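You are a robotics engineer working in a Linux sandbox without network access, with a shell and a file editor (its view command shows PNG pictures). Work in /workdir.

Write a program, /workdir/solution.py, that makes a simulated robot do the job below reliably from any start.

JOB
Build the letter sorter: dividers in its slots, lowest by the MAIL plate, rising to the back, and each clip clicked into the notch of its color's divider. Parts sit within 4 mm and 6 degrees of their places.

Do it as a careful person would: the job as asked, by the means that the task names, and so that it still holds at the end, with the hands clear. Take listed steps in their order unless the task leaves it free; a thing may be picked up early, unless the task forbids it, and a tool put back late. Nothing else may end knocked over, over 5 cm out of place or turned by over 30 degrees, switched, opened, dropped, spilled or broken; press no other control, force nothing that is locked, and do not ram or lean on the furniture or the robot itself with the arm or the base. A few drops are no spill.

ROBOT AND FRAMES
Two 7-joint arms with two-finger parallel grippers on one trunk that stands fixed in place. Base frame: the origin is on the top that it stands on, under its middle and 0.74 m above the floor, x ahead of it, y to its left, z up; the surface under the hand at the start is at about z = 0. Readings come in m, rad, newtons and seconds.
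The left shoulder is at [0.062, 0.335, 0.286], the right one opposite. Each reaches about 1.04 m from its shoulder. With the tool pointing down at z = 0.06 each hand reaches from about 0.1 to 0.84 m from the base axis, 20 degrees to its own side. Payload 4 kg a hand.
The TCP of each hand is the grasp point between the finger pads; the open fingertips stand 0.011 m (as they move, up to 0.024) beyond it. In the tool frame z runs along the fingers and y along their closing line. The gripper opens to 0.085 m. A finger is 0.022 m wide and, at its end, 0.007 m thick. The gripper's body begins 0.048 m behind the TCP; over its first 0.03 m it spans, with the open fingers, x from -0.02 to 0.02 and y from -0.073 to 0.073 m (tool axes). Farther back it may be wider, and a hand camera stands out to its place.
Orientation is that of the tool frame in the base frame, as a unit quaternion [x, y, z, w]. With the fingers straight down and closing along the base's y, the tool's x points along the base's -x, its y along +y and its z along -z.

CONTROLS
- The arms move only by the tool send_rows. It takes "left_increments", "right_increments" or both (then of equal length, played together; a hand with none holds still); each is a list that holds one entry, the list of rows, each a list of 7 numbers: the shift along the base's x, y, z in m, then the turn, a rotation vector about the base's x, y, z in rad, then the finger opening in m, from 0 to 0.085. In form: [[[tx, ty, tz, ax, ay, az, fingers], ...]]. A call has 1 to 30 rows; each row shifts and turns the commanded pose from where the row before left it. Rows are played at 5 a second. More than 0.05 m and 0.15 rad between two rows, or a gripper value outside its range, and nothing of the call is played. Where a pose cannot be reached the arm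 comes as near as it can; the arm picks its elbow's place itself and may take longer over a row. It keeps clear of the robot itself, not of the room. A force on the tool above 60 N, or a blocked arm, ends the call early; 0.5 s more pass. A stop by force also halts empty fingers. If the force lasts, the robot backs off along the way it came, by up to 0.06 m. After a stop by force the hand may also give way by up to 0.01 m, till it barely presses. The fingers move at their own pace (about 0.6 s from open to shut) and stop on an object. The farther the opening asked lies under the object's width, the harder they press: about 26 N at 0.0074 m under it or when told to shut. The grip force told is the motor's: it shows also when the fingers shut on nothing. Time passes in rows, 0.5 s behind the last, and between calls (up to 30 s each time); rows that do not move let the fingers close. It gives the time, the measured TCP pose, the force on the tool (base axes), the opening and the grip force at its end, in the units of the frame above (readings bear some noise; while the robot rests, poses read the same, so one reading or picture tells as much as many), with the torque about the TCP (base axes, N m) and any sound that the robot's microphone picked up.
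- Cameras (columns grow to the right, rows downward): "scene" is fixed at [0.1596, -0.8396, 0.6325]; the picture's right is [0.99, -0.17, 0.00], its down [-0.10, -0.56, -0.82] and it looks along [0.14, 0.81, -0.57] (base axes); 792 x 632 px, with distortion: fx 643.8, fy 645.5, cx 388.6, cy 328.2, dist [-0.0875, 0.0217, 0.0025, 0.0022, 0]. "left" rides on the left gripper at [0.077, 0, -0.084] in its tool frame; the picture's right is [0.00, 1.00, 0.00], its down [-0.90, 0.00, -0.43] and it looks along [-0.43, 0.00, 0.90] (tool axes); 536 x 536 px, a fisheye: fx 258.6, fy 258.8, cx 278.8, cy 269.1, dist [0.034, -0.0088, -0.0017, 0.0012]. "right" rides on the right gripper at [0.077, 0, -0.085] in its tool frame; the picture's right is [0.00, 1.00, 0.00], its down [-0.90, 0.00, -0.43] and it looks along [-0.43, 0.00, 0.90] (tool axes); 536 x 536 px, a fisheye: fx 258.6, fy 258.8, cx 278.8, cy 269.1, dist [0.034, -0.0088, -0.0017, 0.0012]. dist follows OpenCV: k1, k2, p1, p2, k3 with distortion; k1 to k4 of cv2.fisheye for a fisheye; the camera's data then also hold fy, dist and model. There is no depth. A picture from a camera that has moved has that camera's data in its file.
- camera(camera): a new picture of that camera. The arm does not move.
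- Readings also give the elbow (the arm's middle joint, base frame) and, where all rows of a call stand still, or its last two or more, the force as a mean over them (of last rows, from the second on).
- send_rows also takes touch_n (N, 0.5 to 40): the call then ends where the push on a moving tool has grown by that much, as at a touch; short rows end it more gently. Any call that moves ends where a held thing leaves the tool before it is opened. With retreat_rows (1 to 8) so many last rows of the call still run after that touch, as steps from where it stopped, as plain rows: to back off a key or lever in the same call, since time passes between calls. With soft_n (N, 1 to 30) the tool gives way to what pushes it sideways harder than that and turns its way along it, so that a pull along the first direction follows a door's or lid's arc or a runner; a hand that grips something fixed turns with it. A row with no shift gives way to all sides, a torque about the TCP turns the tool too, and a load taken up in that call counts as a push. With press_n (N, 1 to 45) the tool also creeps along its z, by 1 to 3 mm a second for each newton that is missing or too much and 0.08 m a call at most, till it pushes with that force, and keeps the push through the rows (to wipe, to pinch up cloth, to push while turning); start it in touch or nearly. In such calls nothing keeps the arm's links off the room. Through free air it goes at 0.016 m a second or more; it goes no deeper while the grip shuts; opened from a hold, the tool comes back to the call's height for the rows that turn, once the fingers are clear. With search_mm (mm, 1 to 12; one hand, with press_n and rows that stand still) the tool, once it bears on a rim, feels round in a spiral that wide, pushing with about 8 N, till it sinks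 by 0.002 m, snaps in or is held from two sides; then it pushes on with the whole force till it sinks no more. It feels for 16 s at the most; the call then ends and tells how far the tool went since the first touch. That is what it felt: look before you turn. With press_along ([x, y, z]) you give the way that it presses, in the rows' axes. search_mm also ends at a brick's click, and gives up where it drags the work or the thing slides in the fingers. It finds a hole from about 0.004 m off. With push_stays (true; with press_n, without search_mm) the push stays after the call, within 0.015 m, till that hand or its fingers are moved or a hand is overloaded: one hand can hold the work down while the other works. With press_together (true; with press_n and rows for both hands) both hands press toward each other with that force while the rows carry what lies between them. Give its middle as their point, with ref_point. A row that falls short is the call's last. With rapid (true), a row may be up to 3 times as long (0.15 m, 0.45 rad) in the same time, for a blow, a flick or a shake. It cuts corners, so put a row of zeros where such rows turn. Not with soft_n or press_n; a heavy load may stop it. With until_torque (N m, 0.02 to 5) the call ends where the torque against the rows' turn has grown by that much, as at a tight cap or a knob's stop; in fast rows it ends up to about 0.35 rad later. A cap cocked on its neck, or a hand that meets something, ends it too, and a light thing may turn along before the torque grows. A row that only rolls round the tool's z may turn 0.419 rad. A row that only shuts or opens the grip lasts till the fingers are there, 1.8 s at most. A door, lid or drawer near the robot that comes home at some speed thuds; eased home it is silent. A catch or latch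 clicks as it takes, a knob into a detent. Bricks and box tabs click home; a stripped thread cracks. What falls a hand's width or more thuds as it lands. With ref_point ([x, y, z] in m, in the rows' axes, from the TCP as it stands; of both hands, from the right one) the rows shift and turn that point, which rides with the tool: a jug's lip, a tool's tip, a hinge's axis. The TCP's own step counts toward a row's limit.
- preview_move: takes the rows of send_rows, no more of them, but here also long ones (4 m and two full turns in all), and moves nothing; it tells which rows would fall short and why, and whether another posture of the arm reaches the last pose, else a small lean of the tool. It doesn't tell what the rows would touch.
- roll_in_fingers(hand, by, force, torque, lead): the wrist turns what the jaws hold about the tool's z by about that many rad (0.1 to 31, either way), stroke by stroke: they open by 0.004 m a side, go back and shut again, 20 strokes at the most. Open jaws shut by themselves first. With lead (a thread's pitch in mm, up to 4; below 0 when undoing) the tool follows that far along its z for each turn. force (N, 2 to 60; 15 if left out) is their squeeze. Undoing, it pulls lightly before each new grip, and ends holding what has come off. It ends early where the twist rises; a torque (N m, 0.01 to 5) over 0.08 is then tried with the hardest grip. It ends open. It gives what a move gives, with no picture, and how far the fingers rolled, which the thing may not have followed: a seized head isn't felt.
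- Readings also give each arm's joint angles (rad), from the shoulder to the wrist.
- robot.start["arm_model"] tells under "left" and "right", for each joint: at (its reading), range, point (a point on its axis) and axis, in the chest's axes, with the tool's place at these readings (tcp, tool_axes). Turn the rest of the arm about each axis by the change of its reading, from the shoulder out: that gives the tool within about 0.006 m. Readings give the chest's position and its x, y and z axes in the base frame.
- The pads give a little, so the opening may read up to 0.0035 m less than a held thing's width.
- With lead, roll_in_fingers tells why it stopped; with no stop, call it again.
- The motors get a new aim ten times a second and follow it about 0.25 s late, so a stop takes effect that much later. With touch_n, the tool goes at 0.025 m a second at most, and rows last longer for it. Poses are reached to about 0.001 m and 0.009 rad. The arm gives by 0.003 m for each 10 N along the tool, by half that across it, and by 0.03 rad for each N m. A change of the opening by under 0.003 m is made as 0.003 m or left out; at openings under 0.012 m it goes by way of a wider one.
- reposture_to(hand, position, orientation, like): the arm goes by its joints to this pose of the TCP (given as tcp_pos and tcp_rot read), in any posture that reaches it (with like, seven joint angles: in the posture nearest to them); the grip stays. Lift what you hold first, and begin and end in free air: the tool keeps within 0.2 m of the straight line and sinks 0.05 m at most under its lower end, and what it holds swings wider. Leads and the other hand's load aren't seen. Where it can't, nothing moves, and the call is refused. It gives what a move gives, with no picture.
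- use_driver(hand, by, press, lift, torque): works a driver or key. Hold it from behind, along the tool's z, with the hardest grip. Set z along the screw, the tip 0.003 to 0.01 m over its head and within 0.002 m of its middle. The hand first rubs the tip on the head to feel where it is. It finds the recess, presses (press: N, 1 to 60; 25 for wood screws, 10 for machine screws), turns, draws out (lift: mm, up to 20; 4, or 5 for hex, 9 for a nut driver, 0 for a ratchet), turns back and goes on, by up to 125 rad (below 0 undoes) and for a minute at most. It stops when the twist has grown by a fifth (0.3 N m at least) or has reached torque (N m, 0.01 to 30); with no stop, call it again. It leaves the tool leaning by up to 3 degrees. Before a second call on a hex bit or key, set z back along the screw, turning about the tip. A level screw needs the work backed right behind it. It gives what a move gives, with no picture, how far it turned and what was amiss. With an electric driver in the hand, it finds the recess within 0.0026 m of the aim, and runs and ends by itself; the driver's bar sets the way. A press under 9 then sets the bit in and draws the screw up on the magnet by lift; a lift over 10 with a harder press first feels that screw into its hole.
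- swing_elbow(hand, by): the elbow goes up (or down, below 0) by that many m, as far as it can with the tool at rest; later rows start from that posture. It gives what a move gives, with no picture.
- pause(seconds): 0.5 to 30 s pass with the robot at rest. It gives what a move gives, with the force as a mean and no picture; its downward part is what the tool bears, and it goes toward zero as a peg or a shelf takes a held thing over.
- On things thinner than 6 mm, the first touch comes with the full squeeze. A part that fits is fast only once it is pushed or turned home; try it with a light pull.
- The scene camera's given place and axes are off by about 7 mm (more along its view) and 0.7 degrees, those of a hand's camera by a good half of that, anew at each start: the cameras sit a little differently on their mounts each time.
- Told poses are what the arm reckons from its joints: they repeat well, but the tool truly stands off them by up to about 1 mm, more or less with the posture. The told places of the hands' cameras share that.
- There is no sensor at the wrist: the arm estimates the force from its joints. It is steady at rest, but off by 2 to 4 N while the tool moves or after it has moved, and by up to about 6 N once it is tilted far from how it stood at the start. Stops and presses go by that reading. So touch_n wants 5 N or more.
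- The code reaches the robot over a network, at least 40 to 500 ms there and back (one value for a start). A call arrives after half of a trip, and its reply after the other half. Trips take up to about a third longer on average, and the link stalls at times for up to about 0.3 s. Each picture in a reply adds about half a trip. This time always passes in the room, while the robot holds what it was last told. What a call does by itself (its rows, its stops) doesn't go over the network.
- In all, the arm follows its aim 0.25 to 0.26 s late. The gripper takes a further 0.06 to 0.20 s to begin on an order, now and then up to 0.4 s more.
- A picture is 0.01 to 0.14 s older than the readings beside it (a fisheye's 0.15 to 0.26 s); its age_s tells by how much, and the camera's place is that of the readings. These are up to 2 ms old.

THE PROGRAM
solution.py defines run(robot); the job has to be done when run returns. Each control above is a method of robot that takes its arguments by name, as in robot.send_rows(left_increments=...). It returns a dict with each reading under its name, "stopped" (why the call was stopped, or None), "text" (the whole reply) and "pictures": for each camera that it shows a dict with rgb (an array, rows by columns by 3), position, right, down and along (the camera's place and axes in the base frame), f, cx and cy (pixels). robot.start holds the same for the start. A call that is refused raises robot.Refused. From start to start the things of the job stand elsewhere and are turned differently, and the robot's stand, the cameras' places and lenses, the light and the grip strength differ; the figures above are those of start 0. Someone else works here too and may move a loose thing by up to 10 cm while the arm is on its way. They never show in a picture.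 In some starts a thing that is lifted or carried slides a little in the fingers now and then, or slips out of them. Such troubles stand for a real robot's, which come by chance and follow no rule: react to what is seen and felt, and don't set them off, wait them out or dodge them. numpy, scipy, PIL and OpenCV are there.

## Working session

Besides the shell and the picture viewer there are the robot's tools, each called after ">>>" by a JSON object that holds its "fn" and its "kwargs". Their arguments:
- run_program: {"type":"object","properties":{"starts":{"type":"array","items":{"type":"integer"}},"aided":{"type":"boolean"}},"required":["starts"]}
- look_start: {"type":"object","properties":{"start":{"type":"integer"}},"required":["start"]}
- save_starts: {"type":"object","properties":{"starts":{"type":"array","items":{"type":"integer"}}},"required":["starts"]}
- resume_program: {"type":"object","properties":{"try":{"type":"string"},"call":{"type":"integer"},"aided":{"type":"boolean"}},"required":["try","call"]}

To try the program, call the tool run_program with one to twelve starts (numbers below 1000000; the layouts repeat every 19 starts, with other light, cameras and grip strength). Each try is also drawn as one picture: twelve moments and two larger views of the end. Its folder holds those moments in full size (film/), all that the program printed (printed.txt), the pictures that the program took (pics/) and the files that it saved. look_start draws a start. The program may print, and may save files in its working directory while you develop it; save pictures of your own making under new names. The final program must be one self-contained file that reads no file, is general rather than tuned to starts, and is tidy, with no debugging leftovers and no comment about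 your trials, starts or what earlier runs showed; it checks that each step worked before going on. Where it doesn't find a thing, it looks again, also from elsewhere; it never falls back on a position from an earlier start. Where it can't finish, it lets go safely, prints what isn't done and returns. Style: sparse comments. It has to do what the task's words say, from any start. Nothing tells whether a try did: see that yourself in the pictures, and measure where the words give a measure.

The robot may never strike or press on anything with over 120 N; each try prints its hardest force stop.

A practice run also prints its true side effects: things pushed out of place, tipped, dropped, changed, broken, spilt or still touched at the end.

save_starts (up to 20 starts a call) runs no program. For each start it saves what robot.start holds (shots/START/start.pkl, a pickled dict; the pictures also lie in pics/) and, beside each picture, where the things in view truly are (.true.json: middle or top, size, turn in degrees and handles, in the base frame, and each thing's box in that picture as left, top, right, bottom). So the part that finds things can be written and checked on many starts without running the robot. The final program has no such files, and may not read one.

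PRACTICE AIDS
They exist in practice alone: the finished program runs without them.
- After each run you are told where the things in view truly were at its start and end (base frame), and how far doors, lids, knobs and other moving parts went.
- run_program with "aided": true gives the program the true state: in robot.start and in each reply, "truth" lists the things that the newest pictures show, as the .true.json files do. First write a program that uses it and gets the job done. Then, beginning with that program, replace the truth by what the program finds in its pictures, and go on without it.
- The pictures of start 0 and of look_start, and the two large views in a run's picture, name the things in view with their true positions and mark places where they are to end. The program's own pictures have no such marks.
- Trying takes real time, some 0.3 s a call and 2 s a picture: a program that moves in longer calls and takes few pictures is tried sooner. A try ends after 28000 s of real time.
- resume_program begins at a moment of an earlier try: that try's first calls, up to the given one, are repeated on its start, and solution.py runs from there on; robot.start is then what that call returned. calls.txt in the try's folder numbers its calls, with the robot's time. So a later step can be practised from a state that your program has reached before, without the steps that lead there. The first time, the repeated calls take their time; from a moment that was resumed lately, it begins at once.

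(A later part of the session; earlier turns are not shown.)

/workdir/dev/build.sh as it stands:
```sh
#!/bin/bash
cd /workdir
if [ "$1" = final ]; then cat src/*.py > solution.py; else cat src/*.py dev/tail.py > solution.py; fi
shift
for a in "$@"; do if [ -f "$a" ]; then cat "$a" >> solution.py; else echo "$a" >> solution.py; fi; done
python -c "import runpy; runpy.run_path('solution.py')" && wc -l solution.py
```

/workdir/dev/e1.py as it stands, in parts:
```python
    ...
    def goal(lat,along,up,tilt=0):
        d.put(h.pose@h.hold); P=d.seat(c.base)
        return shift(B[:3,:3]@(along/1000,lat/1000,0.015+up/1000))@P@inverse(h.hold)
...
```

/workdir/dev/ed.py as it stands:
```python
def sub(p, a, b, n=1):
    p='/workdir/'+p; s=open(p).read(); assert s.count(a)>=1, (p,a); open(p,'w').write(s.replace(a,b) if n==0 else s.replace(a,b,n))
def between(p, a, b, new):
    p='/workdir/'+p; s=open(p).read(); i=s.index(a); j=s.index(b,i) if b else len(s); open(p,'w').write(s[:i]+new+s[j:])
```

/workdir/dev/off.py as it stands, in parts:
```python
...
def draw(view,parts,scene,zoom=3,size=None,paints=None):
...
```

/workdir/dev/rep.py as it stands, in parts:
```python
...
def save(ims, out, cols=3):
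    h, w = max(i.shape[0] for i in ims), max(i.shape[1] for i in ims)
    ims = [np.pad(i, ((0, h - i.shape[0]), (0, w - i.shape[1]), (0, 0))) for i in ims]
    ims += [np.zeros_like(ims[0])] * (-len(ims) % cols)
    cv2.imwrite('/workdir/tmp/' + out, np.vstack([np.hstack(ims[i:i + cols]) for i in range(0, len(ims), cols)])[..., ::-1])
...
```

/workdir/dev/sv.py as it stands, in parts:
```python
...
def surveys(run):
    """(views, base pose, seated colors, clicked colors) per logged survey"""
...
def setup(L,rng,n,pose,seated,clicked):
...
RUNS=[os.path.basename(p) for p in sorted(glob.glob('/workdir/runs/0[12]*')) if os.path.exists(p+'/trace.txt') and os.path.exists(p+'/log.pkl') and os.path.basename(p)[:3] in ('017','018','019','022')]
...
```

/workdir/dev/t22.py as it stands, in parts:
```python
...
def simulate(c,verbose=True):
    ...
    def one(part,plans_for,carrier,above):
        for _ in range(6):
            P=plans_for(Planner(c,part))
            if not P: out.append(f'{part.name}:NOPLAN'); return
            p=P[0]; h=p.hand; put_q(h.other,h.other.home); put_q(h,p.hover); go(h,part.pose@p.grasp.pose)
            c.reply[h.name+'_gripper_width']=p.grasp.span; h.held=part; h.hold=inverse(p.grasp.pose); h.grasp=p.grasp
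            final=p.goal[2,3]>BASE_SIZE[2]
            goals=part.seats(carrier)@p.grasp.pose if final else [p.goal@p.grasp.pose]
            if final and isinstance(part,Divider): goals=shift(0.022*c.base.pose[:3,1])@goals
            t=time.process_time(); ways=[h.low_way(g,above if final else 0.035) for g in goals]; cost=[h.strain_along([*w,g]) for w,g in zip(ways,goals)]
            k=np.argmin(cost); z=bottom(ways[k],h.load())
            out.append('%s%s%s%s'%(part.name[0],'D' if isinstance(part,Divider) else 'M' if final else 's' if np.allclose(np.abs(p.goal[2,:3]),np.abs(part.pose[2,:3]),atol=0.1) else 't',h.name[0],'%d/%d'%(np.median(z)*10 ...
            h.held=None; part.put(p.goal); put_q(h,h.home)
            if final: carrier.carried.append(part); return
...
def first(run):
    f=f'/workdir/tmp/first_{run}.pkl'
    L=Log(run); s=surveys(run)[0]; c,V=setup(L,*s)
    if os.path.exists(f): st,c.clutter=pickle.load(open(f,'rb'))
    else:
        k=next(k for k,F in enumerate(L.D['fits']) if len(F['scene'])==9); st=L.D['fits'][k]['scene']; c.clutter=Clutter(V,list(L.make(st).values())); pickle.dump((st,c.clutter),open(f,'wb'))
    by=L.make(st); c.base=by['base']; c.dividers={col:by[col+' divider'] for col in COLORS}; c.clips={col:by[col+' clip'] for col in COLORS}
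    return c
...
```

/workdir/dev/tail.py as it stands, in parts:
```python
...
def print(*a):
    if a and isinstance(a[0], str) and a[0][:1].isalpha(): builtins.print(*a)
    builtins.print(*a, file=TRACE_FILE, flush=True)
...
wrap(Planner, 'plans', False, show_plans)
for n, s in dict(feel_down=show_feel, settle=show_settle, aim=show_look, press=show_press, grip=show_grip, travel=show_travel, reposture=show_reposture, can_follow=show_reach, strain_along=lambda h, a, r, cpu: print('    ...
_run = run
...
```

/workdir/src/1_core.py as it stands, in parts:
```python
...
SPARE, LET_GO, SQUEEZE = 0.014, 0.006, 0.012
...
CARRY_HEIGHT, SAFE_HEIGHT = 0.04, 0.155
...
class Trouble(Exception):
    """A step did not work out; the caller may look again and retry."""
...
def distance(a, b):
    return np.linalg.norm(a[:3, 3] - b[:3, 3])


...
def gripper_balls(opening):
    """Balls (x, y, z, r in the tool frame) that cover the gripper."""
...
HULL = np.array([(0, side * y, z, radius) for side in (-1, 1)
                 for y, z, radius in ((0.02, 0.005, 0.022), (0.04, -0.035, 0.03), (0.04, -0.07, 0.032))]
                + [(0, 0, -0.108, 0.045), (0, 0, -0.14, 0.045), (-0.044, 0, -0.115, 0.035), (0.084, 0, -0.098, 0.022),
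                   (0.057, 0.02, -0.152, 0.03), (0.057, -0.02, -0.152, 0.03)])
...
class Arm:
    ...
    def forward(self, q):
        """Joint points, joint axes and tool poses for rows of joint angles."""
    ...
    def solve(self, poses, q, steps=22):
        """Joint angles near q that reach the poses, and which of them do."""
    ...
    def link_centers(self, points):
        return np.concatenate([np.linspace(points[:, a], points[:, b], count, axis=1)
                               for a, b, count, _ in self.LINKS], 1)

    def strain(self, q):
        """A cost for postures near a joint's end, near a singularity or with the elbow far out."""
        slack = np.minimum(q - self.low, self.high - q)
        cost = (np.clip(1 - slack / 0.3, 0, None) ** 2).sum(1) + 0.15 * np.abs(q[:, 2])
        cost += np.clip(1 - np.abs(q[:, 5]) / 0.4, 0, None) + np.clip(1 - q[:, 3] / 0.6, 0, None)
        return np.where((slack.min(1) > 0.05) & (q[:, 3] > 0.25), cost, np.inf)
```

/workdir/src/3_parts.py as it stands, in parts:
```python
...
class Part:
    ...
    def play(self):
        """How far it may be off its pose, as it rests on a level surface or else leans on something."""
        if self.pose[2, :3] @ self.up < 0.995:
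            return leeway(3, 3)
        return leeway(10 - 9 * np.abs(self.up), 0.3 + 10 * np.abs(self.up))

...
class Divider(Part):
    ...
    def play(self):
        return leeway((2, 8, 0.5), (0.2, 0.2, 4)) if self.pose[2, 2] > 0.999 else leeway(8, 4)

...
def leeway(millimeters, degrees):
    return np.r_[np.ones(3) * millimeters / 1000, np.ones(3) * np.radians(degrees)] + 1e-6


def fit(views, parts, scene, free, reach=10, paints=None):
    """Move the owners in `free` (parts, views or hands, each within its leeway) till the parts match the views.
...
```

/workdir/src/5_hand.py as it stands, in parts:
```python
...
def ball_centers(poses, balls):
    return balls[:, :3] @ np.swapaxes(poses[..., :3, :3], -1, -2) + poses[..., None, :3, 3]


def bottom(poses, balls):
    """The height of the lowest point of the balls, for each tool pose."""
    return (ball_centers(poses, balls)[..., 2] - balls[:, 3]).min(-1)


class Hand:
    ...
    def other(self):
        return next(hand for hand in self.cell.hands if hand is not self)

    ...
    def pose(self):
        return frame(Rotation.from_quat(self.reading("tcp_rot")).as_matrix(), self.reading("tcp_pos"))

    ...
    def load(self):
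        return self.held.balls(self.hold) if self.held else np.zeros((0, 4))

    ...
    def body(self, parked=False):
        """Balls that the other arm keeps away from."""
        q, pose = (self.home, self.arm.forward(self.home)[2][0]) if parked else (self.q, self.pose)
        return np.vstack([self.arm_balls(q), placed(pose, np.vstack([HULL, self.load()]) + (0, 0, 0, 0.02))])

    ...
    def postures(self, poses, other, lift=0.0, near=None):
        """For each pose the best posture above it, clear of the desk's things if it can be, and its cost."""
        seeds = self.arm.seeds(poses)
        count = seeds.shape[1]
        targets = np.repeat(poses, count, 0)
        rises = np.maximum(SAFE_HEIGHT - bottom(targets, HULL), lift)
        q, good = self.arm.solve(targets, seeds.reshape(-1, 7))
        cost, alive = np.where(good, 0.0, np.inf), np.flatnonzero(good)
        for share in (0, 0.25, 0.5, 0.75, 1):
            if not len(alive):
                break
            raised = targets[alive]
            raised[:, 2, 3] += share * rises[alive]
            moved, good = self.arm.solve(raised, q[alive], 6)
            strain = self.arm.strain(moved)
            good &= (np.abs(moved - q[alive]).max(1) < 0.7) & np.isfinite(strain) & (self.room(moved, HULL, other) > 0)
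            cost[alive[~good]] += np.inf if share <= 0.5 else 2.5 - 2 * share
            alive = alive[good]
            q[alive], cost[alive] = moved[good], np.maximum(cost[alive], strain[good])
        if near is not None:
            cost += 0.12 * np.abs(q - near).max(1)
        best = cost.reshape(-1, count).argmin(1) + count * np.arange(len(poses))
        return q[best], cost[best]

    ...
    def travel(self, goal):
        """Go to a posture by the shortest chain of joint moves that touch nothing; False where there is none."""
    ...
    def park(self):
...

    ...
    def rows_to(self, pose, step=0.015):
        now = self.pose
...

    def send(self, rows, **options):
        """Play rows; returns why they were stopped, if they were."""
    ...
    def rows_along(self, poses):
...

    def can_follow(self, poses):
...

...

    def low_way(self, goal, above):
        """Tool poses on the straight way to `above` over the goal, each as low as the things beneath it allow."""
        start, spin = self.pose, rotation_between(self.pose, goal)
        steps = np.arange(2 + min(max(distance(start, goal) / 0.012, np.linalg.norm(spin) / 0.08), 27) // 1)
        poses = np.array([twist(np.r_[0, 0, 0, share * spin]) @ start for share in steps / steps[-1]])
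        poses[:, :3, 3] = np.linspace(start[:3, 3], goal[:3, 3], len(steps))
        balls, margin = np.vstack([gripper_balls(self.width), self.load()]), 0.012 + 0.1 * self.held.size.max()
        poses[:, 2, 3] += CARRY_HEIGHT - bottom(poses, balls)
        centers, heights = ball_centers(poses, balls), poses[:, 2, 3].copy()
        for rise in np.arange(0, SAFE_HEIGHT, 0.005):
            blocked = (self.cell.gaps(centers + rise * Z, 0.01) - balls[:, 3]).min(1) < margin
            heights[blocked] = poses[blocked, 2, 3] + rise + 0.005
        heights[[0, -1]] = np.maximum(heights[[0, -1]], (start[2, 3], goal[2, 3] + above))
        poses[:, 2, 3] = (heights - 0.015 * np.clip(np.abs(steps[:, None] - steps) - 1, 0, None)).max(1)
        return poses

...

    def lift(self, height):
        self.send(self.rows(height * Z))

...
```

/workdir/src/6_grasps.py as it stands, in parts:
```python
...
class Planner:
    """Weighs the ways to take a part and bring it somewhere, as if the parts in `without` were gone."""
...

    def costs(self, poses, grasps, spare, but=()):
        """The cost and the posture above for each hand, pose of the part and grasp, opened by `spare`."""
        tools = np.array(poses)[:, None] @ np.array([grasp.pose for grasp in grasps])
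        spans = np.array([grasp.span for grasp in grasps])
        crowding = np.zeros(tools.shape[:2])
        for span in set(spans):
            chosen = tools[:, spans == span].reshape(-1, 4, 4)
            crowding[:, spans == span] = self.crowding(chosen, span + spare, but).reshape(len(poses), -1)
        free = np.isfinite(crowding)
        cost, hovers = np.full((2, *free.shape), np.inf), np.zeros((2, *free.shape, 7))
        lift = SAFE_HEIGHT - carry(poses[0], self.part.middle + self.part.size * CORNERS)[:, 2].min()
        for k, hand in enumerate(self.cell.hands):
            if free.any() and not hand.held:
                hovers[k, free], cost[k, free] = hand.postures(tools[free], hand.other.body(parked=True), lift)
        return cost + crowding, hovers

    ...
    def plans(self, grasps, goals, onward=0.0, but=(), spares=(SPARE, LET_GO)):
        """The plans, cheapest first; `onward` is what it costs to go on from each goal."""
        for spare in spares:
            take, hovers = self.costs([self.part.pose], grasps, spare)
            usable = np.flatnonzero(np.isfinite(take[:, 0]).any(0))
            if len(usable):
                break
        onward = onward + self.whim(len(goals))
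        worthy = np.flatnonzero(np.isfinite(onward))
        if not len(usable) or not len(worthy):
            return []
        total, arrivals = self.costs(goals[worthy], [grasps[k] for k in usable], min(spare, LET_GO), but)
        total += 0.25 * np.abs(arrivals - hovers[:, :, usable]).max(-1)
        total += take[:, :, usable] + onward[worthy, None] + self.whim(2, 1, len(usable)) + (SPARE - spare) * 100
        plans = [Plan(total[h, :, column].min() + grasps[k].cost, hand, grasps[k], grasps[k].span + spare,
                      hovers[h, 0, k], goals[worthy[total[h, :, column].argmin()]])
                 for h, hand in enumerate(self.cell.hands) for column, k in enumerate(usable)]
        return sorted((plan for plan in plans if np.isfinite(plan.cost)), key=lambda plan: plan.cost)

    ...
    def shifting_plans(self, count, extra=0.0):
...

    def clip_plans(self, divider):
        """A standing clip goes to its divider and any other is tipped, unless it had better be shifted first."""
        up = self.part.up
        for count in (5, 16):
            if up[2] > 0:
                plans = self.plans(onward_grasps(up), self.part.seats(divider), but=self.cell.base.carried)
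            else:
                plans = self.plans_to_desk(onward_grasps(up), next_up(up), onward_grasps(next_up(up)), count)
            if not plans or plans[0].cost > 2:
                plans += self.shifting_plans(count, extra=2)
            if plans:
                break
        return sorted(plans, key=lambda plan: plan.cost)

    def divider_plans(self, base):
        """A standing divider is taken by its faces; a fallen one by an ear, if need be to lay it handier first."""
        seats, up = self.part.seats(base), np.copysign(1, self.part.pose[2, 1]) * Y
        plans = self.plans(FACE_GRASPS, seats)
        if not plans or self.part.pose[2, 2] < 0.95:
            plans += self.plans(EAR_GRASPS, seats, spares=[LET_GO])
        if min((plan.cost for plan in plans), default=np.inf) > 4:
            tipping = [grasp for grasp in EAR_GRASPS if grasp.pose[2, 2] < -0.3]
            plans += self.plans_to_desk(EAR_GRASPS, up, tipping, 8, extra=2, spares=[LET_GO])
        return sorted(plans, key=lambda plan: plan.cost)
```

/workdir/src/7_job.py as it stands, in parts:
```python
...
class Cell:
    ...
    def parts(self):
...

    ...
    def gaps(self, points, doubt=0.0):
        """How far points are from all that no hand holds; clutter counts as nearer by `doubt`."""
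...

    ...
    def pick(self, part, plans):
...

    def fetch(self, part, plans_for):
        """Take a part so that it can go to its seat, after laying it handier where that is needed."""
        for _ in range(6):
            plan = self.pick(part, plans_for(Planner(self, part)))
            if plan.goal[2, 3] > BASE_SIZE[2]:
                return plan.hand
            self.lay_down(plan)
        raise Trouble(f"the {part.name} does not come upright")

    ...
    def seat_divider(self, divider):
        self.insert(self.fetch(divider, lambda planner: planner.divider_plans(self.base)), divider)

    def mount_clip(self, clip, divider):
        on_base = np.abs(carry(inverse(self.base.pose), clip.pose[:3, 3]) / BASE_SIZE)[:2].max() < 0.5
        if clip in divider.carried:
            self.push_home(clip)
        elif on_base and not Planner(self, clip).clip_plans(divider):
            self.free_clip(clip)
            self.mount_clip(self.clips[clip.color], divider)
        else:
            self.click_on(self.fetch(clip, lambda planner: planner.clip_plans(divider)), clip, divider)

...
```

```bash
cd /workdir; kill -- -$(cat /tmp/bash_jobs.1000/8991ca2b896c/pid) 2>/dev/null; cat > /tmp/e.py <<'E'
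exec(open('/workdir/dev/ed.py').read())
between('src/5_hand.py','    def low_way(self, goal, above):','    def lift(self, height)','''    def low_way(self, goal, posture, above):
        """Tool poses on the straight way to `above` over the goal, each as low as the things beneath it allow.

        The tool turns as it would in a joint move to the posture."""
        start = self.pose
        steps = np.arange(2 + int(max(distance(start, goal) / 0.012, np.linalg.norm(posture - self.q) / 0.06)))
        poses = self.arm.forward(np.linspace(self.q, posture, len(steps)))[2]
        poses[:, :3, 3] = np.linspace(start[:3, 3], goal[:3, 3], len(steps))
        balls, margin = np.vstack([gripper_balls(self.width), self.load()]), 0.012 + 0.1 * self.held.size.max()
        poses[:, 2, 3] += CARRY_HEIGHT - bottom(poses, balls)
        centers, heights = ball_centers(poses, balls), poses[:, 2, 3].copy()
        for rise in np.arange(0, SAFE_HEIGHT, 0.005):
            blocked = (self.cell.gaps(centers + rise * Z, 0.01) - balls[:, 3]).min(1) < margin
            heights[blocked] = poses[blocked, 2, 3] + rise + 0.005
        heights[[0, -1]] = np.maximum(heights[[0, -1]], (start[2, 3], goal[2, 3] + above))
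        poses[:, 2, 3] = (heights - 0.015 * np.clip(np.abs(steps[:, None] - steps) - 1, 0, None)).max(1)
        return poses

    def has_room_along(self, poses, posture):
        q, good = self.arm.solve(poses, np.linspace(self.q, posture, len(poses)))
        room = self.room(np.vstack([self.q, q]), HULL, self.other.body())
        return good.all() and np.isfinite(self.arm.strain(q)).all() and room.min() > min(0, room[0]) - 0.005

    def ferry(self, goals, above):
        """Carry the held part over the handiest goal: low and straight if the arm can, else high over everything."""
        if not self.other.park():
            raise Trouble(f"the {self.other.name} arm is in the way")
        lift = SAFE_HEIGHT - bottom(goals[0], self.load())
        q, cost = self.postures(np.array(goals), self.other.body(), lift, near=self.q)
        choices = [k for k in np.argsort(cost) if np.isfinite(cost[k])]
        for k in choices:
            way = self.low_way(goals[k], q[k], above)
            if self.has_room_along(way, q[k]) and self.can_follow([*way[::1 + len(way) // 28], goals[k]]):
                if self.send(self.rows_to(way[0])) or self.send(self.rows_along(way)):
                    raise Trouble(f"the {self.name} hand met something on its way")
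                return
        self.rise()
        if not any(self.travel(q[k]) for k in choices):
            raise Trouble(f"the {self.name} hand finds no way to its goal")

''')
sub('src/6_grasps.py','total += 0.25 * np.abs(arrivals','total += 0.12 * np.abs(arrivals')
sub('src/6_grasps.py','def clip_plans(self, divider):','def clip_plans(self, divider, reluctance):')
sub('src/6_grasps.py','''            if not plans or plans[0].cost > 2:
                plans += self.shifting_plans(count, extra=2)''','''            if not plans or plans[0].cost > reluctance:
                plans += self.shifting_plans(count, reluctance)''')
sub('src/6_grasps.py','def divider_plans(self, base):','def divider_plans(self, base, reluctance):')
sub('src/6_grasps.py','default=np.inf) > 4:','default=np.inf) > 2 + reluctance:')
sub('src/6_grasps.py','tipping, 8, extra=2, spares','tipping, 8, reluctance, spares')
between('src/7_job.py','    def fetch(self, part, plans_for):','            if plan.goal[2, 3]','''    def fetch(self, part, carrier):
        """Take a part so that it can go to its seat, after laying it handier where that is needed."""
        for moves in range(6):
            plan = self.pick(part, Planner(self, part).plans_for_seat(carrier, 2.2 * (1 + moves)))
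''')
sub('src/7_job.py','self.fetch(divider, lambda planner: planner.divider_plans(self.base))','self.fetch(divider, self.base)')
sub('src/7_job.py','self.fetch(clip, lambda planner: planner.clip_plans(divider))','self.fetch(clip, divider)')
sub('src/7_job.py','Planner(self, clip).clip_plans(divider):','Planner(self, clip).plans_for_seat(divider, 0):')
sub('src/6_grasps.py','    def clip_plans(','''    def plans_for_seat(self, carrier, reluctance):
        """The next moves toward the part's seat; `reluctance` is the cost of one that only shifts it."""
        plans = (self.clip_plans if isinstance(self.part, Clip) else self.divider_plans)(carrier, reluctance)
        return sorted(plans, key=lambda plan: plan.cost)

    def clip_plans(''')
sub('src/6_grasps.py','''                break
        return sorted(plans, key=lambda plan: plan.cost)''','''                break
        return plans''')
sub('src/6_grasps.py','''spares=[LET_GO])
        return sorted(plans, key=lambda plan: plan.cost)''','''spares=[LET_GO])
        return plans''')
sub('dev/tail.py',"strain_along=lambda h, a, r, cpu: print('       low way %.2f' % r, 'z', np.round(np.array(a[0])[[0, len(a[0])//2, -2], 2, 3]*1000), 'n', len(a[0]))","has_room_along=lambda h, a, r, cpu: print('       low way', r, 'z', np.round(np.percentile(a[0][:, 2, 3], [0, 50, 100])*1000), 'n', len(a[0]))")
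sub('dev/t22.py','''            P=plans_for(Planner(c,part))''','''            P=Planner(c,part).plans_for_seat(carrier,2.2*(1+_))''')
between('dev/t22.py',"            t=time.process_time(); ways","            out.append('%s%s%s%s'","""            q,cost=h.postures(np.array(goals),h.other.body(),SAFE_HEIGHT-bottom(goals[0],h.load()),near=h.q); ok=False
            for k in np.argsort(cost):
                way=h.low_way(goals[k],q[k],above if final else 0.035); z=bottom(way,h.load()); ok=np.isfinite(cost[k]) and h.has_room_along(way,q[k])
                if ok: break
""")
sub('dev/t22.py','if np.isfinite(cost[k]) else','if ok else')
E
python /tmp/e.py; dev/build.sh dev; cd dev; (timeout 500 python t22.py 017_start{0,10,12,3,7,9} 018_start13 019_start2{0,1} > /tmp/o1 &  timeout 500 python t22.py 019_start{19,23,35} 022_start2{4,5,6,7,8,9} > /tmp/o2; wait); cat /tmp/o1 /tmp/o2
```

```text
1868 solution.py
start0 rDr65/65 yDr100/125 gDr65/65 bDl64/65 rsl40/60 rtl40/50 rMr40/140 ysl59/75 ytl41/51 yMr40/140 gsr95/105 gtl40/50 gMr40/140 bsl40/50 btr:HIGH bMr40/140 30s
start10 rDr140/145 yDr122/130 gDr84/110 bDr130/140 rsl40/45 rtl:HIGH rMl52/95 ysl40/40 ytl:HIGH yMl84/110 gsl40/40 gtl:HIGH gMl67/125 btr40/40 bMl74/140 24s
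start12 rDr65/65 yDr105/130 gDr65/65 bDl60/65 rsl45/45 rtl:HIGH rMl40/95 yMl50/115 gtl:HIGH gMl77/125 bMl55/140 16s
start3 rDl64/65 yDr105/125 gDr65/100 bDr64/65 rsl40/40 rtl:HIGH rMl87/95 ysr40/40 ysl40/40 ytl:HIGH yMl95/110 gtr40/55 gMl87/125 bMl60/140 25s
start7 rDr65/65 yDl115/130 gDr65/100 bDr122/135 rsr105/170 rtr40/41 rMr100/160 ytl40/41 yMl50/120 gtl40/75 gMl50/130 btr40/80 bMl50/140 18s
start9 rDr60/65 yDr107/130 gDr65/105 bDr65/65 rsl40/45 rtr40/40 rMl89/95 yMl52/120 gtr40/45 gMl92/125 bMl50/140 14s
start13 rDr65/65 yDr120/135 gDr99/130 bDr124/135 rtl40/40 rMl47/95 ysl40/40 ytl:HIGH yMl50/110 gsl40/40 gtl:HIGH gMl50/125 btl40/41 bMl50/140 23s
start20 rDl65/85 yDr96/106 gDr60/95 bDl125/135 rtr103/170 rMr50/140 ysr40/40 ytl40/40 yMl50/125 gtl40/41 gMl50/135 bsr40/45 btl55/85 bMl50/140 22s
start21 rDr55/60 yDl105/130 gDr65/100 bDr65/65 rsl40/40 rtr40/40 rMl:HIGH ysr95/140 ytr40/50 yMr50/140 gsl40/60 gtr40/41 gMl50/125 btl40/40 bMl50/140 24s
123 11
start19 rDr65/65 yDr105/120 gDr65/65 bDl65/65 rsl40/50 rtl40/40 rMl42/140 ysr40/65 ytr100/145 yMl67/140 gsr40/65 gtl40/50 gMl74/140 bsl40/40 btl40/40 bMl40/140 27s
start23 rDr145/150 yDl100/130 gDl86/115 bDr130/135 rtr40/40 rMl40/90 ysl40/40 ytl:HIGH yMl50/105 gsl40/40 gtl:HIGH gMl50/120 btl:HIGH bMl62/140 23s
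start35 rDr60/65 yDr120/130 gDr72/105 bDl60/65 rsl40/40 rtl:HIGH rMl40/95 ytl40/40 yMl94/110 gsl40/40 gtr40/40 gMl94/125 bsl40/40 btl:HIGH bMl50/140 30s
start24 rDl65/65 yDr105/130 gDr70/105 bDl129/135 rsl45/50 rtl:HIGH rMl50/95 ysl40/40 ytr40/40 yMl50/110 gtl40/125 gMl50/125 btl:HIGH bMl50/140 23s
start25 rDr114/145 yDr110/130 gDr67/105 bDl134/140 rtr40/40 rMl50/95 ysr40/40 ytl40/40 yMl50/125 gtr40/90 gMl50/135 bsl40/40 btl:HIGH bMl50/140 22s
start26 rDr65/65 yDl109/130 gDr65/95 bDr122/140 rsl40/50 rtr40/65 rMr50/105 ytl40/41 yMl50/125 gtl:HIGH gMl50/125 btl41/42 bMl50/140 18s
start27 rDl95/125 yDr105/135 gDr62/95 bDl129/135 rtl40/40 rMl50/140 ytl89/135 yMr40/140 gsr144/185 gtr95/140 gMr40/140 bsl85/140 btl40/40 bMl40/140 24s
start28 rDr60/65 yDr107/130 gDr65/105 bDr65/65 rsl40/45 rtr40/40 rMl85/95 yMl52/120 gtr40/45 gMl92/125 bMl50/140 16s
start29 rDr140/145 yDr122/130 gDr84/110 bDr130/140 rsl40/45 rtl:HIGH rMl50/90 ysl40/40 ytl:HIGH yMl59/110 gsl40/40 gtl:HIGH gMl67/125 btr40/40 bMl74/140 27s
126 12
```

```bash
cd /workdir/dev; cat > t23.py <<'E'
exec(open('t22.py').read().split("\nif __name__")[0])
_h=Hand.has_room_along
def dbg(s,poses,posture):
    r=_h(s,poses,posture)
    if not r:
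        q,good=s.arm.solve(poses,np.linspace(s.q,posture,len(poses)))
        room=s.room(np.vstack([s.q,q]),HULL,s.other.body()); k=room.argmin()
        print('  ',s.name,'n',len(poses),'good',good.mean(),'strain',np.isfinite(s.arm.strain(q)).mean(),'room %.3f at %d; %.3f %.3f'%(room.min(),k,room[0],room[-1]),s.q,posture,poses[0,:3,3],poses[-1,:3,3])
        pts=s.arm.forward(q[k-1])[0]; print('        links z',s.arm.link_centers(pts)[0,8:-5,2].min(), 'tool z', poses[k-1,:3,2], 'q',q[k-1])
    return r
Hand.has_room_along=dbg
for run in sys.argv[1:]: print(' '.join(simulate(first(run))))
E
(python t23.py 017_start10 017_start12 > /tmp/o1 & python t23.py 019_start23 022_start24 > /tmp/o2; wait); cat /tmp/o1 /tmp/o2
```

```text
   left n 40 good 1.0 strain 1.0 room -0.102 at 12; 0.016 0.091 [ 2.17  1.27  0.79  1.35 -0.03  1.26 -2.13] [ 0.95  1.   -0.42  0.93 -0.09  1.76 -0.75] [ 0.15 -0.11  0.07] [ 0.18 -0.15  0.07]
        links z 0.30599013912025624 tool z [ 0.33  0.58 -0.75] q [ 1.78  1.12  0.48  1.1  -0.    1.59 -1.67]
   left n 43 good 1.0 strain 1.0 room -0.091 at 20; 0.025 0.098 [ 2.38  1.22  0.84  1.67  0.12  0.75 -1.97] [ 1.09  0.87  0.01  1.12 -0.34  1.73 -0.51] [ 0.15 -0.14  0.07] [ 0.18 -0.11  0.07]
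        links z 0.33840429487766777 tool z [ 0.26  0.47 -0.84] q [ 1.76  1.01  0.48  1.22 -0.06  1.43 -1.28]
   left n 41 good 1.0 strain 1.0 room -0.094 at 21; 0.080 0.038 [ 1.12  1.16  0.01  1.03 -0.36  1.53 -0.46] [ 2.44  0.92  0.96  1.66  0.23  0.97 -1.83] [ 0.18 -0.15  0.07] [ 0.15 -0.14  0.07]
        links z 0.34058166585766814 tool z [ 0.29  0.44 -0.85] q [ 1.78  1.03  0.49  1.17 -0.06  1.43 -1.15]
rDr140/145 yDr122/130 gDr84/110 bDr130/140 rsl40/45 rtl:HIGH rMl52/95 ysl40/40 ytl:HIGH yMl84/110 gsl40/40 gtl:HIGH gMl67/125 btr40/40 bMl74/140
   left n 42 good 1.0 strain 1.0 room -0.032 at 30; 0.063 0.051 [ 1.03  1.07  0.04  1.27 -0.84  1.03 -0.99] [ 1.14  0.54 -0.05  2.09  0.7  -0.45 -0.38] [ 0.21 -0.27  0.07] [ 0.2  -0.26  0.07]
        links z 0.32710415815500404 tool z [ 0.23 -0.53 -0.82] q [ 1.57  0.73  0.25  1.91  0.08 -0.08 -0.71]
   left n 41 good 1.0 strain 1.0 room -0.091 at 29; 0.037 0.014 [ 1.14  0.97 -0.02  1.54 -1.3   0.43 -1.23] [ 2.2   1.04  0.89  1.29  0.08  1.49 -2.01] [ 0.22 -0.34  0.07] [ 0.15 -0.12  0.07]
        links z 0.367974945114829 tool z [ 0.17  0.29 -0.94] q [ 1.77  1.01  0.63  1.19 -0.3   1.32 -1.71]
rDr65/65 yDr105/130 gDr65/65 bDl60/65 rsl45/45 rtl:HIGH rMl40/95 yMl50/115 gtl:HIGH gMl77/125 bMl55/140
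   left n 38 good 1.0 strain 1.0 room -0.096 at 16; 0.025 0.089 [ 2.34  1.25  0.85  1.56  0.1   0.81 -1.93] [ 1.03  0.84  0.03  1.2  -0.57  1.52 -0.85] [ 0.15 -0.17  0.07] [ 0.18 -0.17  0.07]
        links z 0.3527765767394341 tool z [ 0.25  0.38 -0.89] q [ 1.77  1.03  0.54  1.14 -0.14  1.4  -1.48]
   left n 39 good 1.0 strain 1.0 room -0.096 at 20; 0.080 0.032 [ 1.1   1.14  0.01  1.09 -0.35  1.5  -0.44] [ 2.4   0.96  0.95  1.57  0.21  1.01 -1.79] [ 0.18 -0.14  0.07] [ 0.15 -0.17  0.07]
        links z 0.34225690626456096 tool z [ 0.27  0.44 -0.86] q [ 1.75  1.04  0.49  1.14 -0.07  1.45 -1.13]
   left n 49 good 1.0 strain 1.0 room -0.092 at 38; 0.055 0.013 [ 1.03  0.91  0.2   1.95 -1.82  0.82  2.68] [2.19 0.94 0.87 1.39 0.05 1.4  1.15] [ 0.25 -0.2   0.07] [ 0.15 -0.11  0.07]
        links z 0.3601637605193787 tool z [ 0.1   0.39 -0.92] q [ 1.78  1.    0.72  1.29 -0.37  1.39  1.55]
rDr145/150 yDl100/130 gDl86/115 bDr130/135 rtr40/40 rMl40/90 ysl40/40 ytl:HIGH yMl50/105 gsl40/40 gtl:HIGH gMl50/120 btl:HIGH bMl62/140
   left n 66 good 1.0 strain 1.0 room -0.107 at 30; 0.012 0.045 [ 1.28  0.96 -0.29  1.84  2.3   0.62  0.62] [ 1.18  0.65  0.22  1.7  -1.28  0.84  2.  ] [ 0.21 -0.31  0.07] [ 0.19 -0.27  0.07]
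        links z 0.3595753133131954 tool z [ 0.36  0.15 -0.92] q [ 1.46  1.12 -0.17  0.83  0.53  1.39  1.4 ]
   left n 49 good 1.0 strain 1.0 room -0.021 at 18; 0.080 0.068 [ 1.07  0.96 -0.38  1.69  1.88  0.53  1.08] [ 0.8   1.08 -0.38  0.92 -0.6   1.28  1.83] [ 0.31 -0.29  0.07] [ 0.23 -0.32  0.07]
        links z 0.35753881623114037 tool z [ 0.38 -0.06 -0.92] q [ 1.21  1.04 -0.45  1.11  0.88  1.1   1.38]
rDl65/65 yDr105/130 gDr70/105 bDl129/135 rsl45/50 rtl:HIGH rMl50/95 ysl40/40 ytr40/40 yMl50/110 gtl40/125 gMl50/125 btl:HIGH bMl50/140
```

```bash
cd /workdir; cat > /tmp/e.py <<'E'
exec(open('/workdir/dev/ed.py').read())
sub('src/5_hand.py','''        if near is not None:
            cost += 0.12 * np.abs(q - near).max(1)
''','''        alive = np.flatnonzero(np.isfinite(cost))
        if near is not None and len(alive):
            line = np.linspace(np.broadcast_to(near, (len(poses), 7))[alive // count], q[alive], 7)
            room = self.room(line.reshape(-1, 7), HULL, other).reshape(len(line), -1)
            cost[alive] += 0.12 * np.abs(line[-1] - line[0]).max(1) + 2 * (room[1:].min(0) < 0)
''')
sub('src/5_hand.py','''        """For each pose the best posture above it, clear of the desk's things if it can be, and its cost."""''','''        """For each pose the best posture above it and its cost, which includes the way from the posture `near`."""''')
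between('src/6_grasps.py','    def costs(self, poses','        tools = ','''    def costs(self, poses, grasps, spare, but=(), starts=None):
        """The cost and the posture above for each hand, pose of the part and grasp, opened by `spare`.

        With `starts`, a posture for each hand and grasp, the way from there counts too."""
''')
sub('src/6_grasps.py','''                hovers[k, free], cost[k, free] = hand.postures(tools[free], hand.other.body(parked=True), lift)
''','''                near = None if starts is None else starts[k, np.nonzero(free)[1]]
                hovers[k, free], cost[k, free] = hand.postures(tools[free], hand.other.body(parked=True), lift, near)
''')
sub('src/6_grasps.py','''        total, arrivals = self.costs(goals[worthy], [grasps[k] for k in usable], min(spare, LET_GO), but)
        total += 0.12 * np.abs(arrivals - hovers[:, :, usable]).max(-1)
''','''        total = self.costs(goals[worthy], [grasps[k] for k in usable], min(spare, LET_GO), but, hovers[:, 0, usable])[0]
''')
E
python /tmp/e.py; dev/build.sh dev; cd dev; (timeout 500 python t22.py 017_start{0,10,12,3,7,9} 018_start13 019_start2{0,1} > /tmp/o1 &  timeout 500 python t22.py 019_start{19,23,35} 022_start2{4,5,6,7} 018_start15 > /tmp/o2; wait); cat /tmp/o1 /tmp/o2
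```

```text
1873 solution.py
start0 rDr65/65 yDr100/125 gDr65/65 bDl64/65 rsl40/60 rtl40/50 rMr40/140 ysl59/75 ytl41/51 yMr40/140 gsr95/105 gtl40/50 gMr40/140 bsl40/50 btr:HIGH bMr40/140 34s
start10 rDr140/145 yDr122/130 gDr84/110 bDr130/140 rsl40/45 rtl40/40 rMl60/95 ysl40/40 ytl40/40 yMl80/110 gsl40/40 gtr40/40 gMl94/125 btr40/40 bMl74/140 28s
start12 rDr65/65 yDr105/130 gDr65/65 bDl60/65 rsl45/45 rtl:HIGH rMl40/95 yMl50/115 gtr40/40 gMl42/125 bMl55/140 17s
start3 rDl64/65 yDr105/125 gDr65/100 bDr64/65 rsl40/40 rtr41/43 rMl84/95 ysr40/40 ysl40/40 ytr41/43 yMl89/110 gtr40/55 gMl87/125 bMl60/140 27s
start7 rDr65/65 yDl115/130 gDr65/100 bDr122/135 rsr105/170 rtr40/41 rMr100/160 ytl40/41 yMl50/120 gtl40/75 gMl50/130 btr40/80 bMl50/140 20s
start9 rDr60/65 yDr107/130 gDr65/105 bDr65/65 rsl40/45 rtr40/40 rMl89/95 yMl52/120 gtr40/45 gMl92/125 bMl50/140 16s
start13 rDr65/65 yDr120/135 gDr99/130 bDr124/135 rtl40/40 rMl47/95 ysl40/40 ytl41/43 yMl55/110 gsl40/40 gtl40/40 gMl50/125 btl40/41 bMl50/140 24s
start20 rDl65/85 yDr103/130 gDr60/95 bDl125/135 rtr103/170 rMr50/140 ysr40/40 ytl40/40 yMl50/125 gtl40/41 gMl50/135 bsr40/45 btl40/40 bMl50/140 21s
start21 rDr55/60 yDl105/130 gDr79/110 bDr65/65 rsl40/40 rtr40/40 rMl:HIGH ysr95/140 ytr40/50 yMr50/140 gsl40/60 gtr40/41 gMl50/125 btl40/40 bMl50/140 24s
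123 3
start19 rDr65/65 yDr105/120 gDr65/65 bDl65/65 rsl40/50 rtl40/40 rMl42/140 ysr40/65 ytr100/145 yMl67/140 gsr40/65 gtl40/50 gMl74/140 bsl40/40 btl40/40 bMl40/140 31s
start23 rDr145/150 yDl100/130 gDl86/115 bDr130/135 rtr40/40 rMl40/90 ysl40/40 ytl40/40 yMl50/105 gsl40/40 gtr40/40 gMl50/120 btl41/43 bMl50/140 26s
start35 rDr60/65 yDr120/130 gDr72/105 bDl60/65 rsl40/40 rtl:HIGH rMl60/95 ytl40/40 yMl94/110 gsl40/40 gtr40/40 gMl94/125 bsl40/40 btl:HIGH bMl105/140 31s
start24 rDl65/65 yDr105/130 gDr70/105 bDl129/135 rsl45/50 rtl:HIGH rMl50/95 ysl40/40 ytr40/40 yMl50/110 gtl40/125 gMl50/125 btl:HIGH bMl50/140 24s
start25 rDr114/145 yDr110/130 gDr67/105 bDl134/140 rtr40/40 rMl50/95 ysr40/40 ytl40/40 yMl50/125 gtr40/90 gMl50/135 bsl40/40 btl:HIGH bMl50/140 23s
start26 rDr65/65 yDl109/130 gDr65/95 bDr122/140 rsl40/50 rtr40/65 rMr50/105 ytl40/41 yMl50/125 gtl:HIGH gMl50/125 btl41/42 bMl50/140 18s
start27 rDl95/125 yDr105/135 gDr62/95 bDl129/135 rtl40/40 rMl50/140 ytl89/135 yMr40/140 gsr144/185 gtr95/140 gMr40/140 bsl85/140 btl40/40 bMl40/140 24s
start15 rDl65/65 yDr109/130 gDr65/105 bDl125/135 rtr40/45 rMr40/140 ysl40/40 ytr40/41 yMr65/120 gsl40/40 gtr41/95 gMr40/140 bsl40/40 btr40/41 bMr69/140 28s
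115 6
```

```bash
cd /workdir/dev; cat > t24.py <<'E'
exec(open('t22.py').read().split("\nif __name__")[0])
for run in RUNS:
    L=Log(run); s=surveys(run)[0]
    if run=='022_start27': s=(range(0,9),16,*s[2:])
    _,V=setup(L,*s); c=first(run); S=c.parts(); o=[]
    for p in S[1:]:
        sh=fit(V,[p],S,{p:p.play()},4)[0]
        near=sorted(V,key=lambda v:np.linalg.norm(v.eye-p.pose[:3,3]))[:4]
        o.append('%.2f/%.2f'%(sh,fit(near,[p],S,{p:leeway(0,0)},2)[0]))
    print(run,' '.join(o),flush=True)
    if run=='022_start27':
        p=S[1]; save([np.ascontiguousarray(draw(v,S[1:5],S,2,520)) for v in V],'a.png',3)
E
time python t24.py
```

```text
017_start0 0.57/0.66 0.62/0.65 0.61/0.64 0.73/0.79 0.94/0.94 0.82/0.82 0.96/0.97 0.94/0.96
017_start10 0.65/0.74 0.62/0.64 0.76/0.77 0.79/0.81 0.94/0.96 0.91/0.96 0.97/0.97 0.96/0.96
017_start12 0.65/0.65 0.65/0.68 0.74/0.75 0.77/0.82 0.87/0.88 0.68/0.68 0.92/0.90 0.78/0.78
017_start3 0.72/0.74 0.66/0.69 0.71/0.74 0.75/0.78 0.96/0.94 0.94/0.96 0.96/0.96 0.82/0.79
017_start7 0.57/0.53 0.73/0.72 0.66/0.66 0.62/0.64 0.76/0.81 0.75/0.85 0.77/0.81 0.85/0.85
017_start9 0.80/0.80 0.62/0.63 0.76/0.78 0.83/0.86 0.92/0.94 0.90/0.89 0.98/0.98 0.89/0.86
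018_start13 0.62/0.68 0.67/0.68 0.75/0.75 0.80/0.80 0.93/0.93 0.89/0.86 0.97/0.96 0.96/0.97
018_start14 0.69/0.75 0.63/0.69 0.63/0.64 0.80/0.84 0.88/0.93 0.92/0.95 0.96/0.97 0.95/0.95
018_start15 0.68/0.67 0.56/0.62 0.73/0.75 0.81/0.83 0.96/0.96 0.88/0.85 0.97/0.97 0.94/0.95
018_start16 0.72/0.70 0.68/0.71 0.76/0.80 0.80/0.82 0.92/0.94 0.95/0.96 0.97/0.98 0.97/0.98
019_start19 0.56/0.55 0.66/0.75 0.64/0.71 0.69/0.71 0.92/0.92 0.89/0.90 0.97/0.97 0.96/0.95
019_start20 0.73/0.72 0.67/0.70 0.73/0.73 0.76/0.78 0.96/0.95 0.91/0.90 0.97/0.96 0.96/0.96
019_start21 0.60/0.67 0.74/0.74 0.71/0.72 0.73/0.78 0.93/0.93 0.91/0.93 0.94/0.96 0.94/0.89
019_start23 0.65/0.68 0.64/0.63 0.61/0.62 0.62/0.68 0.84/0.94 0.80/0.89 0.85/0.97 0.86/0.97
019_start33 0.68/0.71 0.51/0.56 0.67/0.77 0.79/0.83 0.91/0.92 0.88/0.89 0.98/0.97 0.95/0.95
019_start35 0.69/0.70 0.59/0.62 0.72/0.74 0.85/0.87 0.94/0.95 0.92/0.93 0.97/0.97 0.96/0.97
022_start24 0.75/0.77 0.61/0.68 0.70/0.77 0.80/0.83 0.95/0.95 0.87/0.84 0.90/0.86 0.92/0.90
022_start25 0.67/0.67 0.67/0.69 0.74/0.75 0.67/0.69 0.90/0.94 0.84/0.87 0.92/0.97 0.92/0.98
022_start26 0.56/0.60 0.52/0.53 0.49/0.49 0.62/0.67 0.74/0.73 0.69/0.76 0.73/0.74 0.74/0.73
022_start27 0.42/0.49 0.57/0.66 0.65/0.68 0.74/0.77 0.83/0.85 0.78/0.75 0.92/0.91 0.87/0.93
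022_start28 0.73/0.76 0.62/0.67 0.80/0.82 0.78/0.85 0.82/0.89 0.84/0.81 0.92/0.89 0.79/0.72
022_start29 0.69/0.78 0.65/0.67 0.79/0.79 0.77/0.78 0.95/0.94 0.94/0.94 0.98/0.97 0.97/0.97
real	1m34.254s
user	1m33.829s
sys	0m0.524s
```

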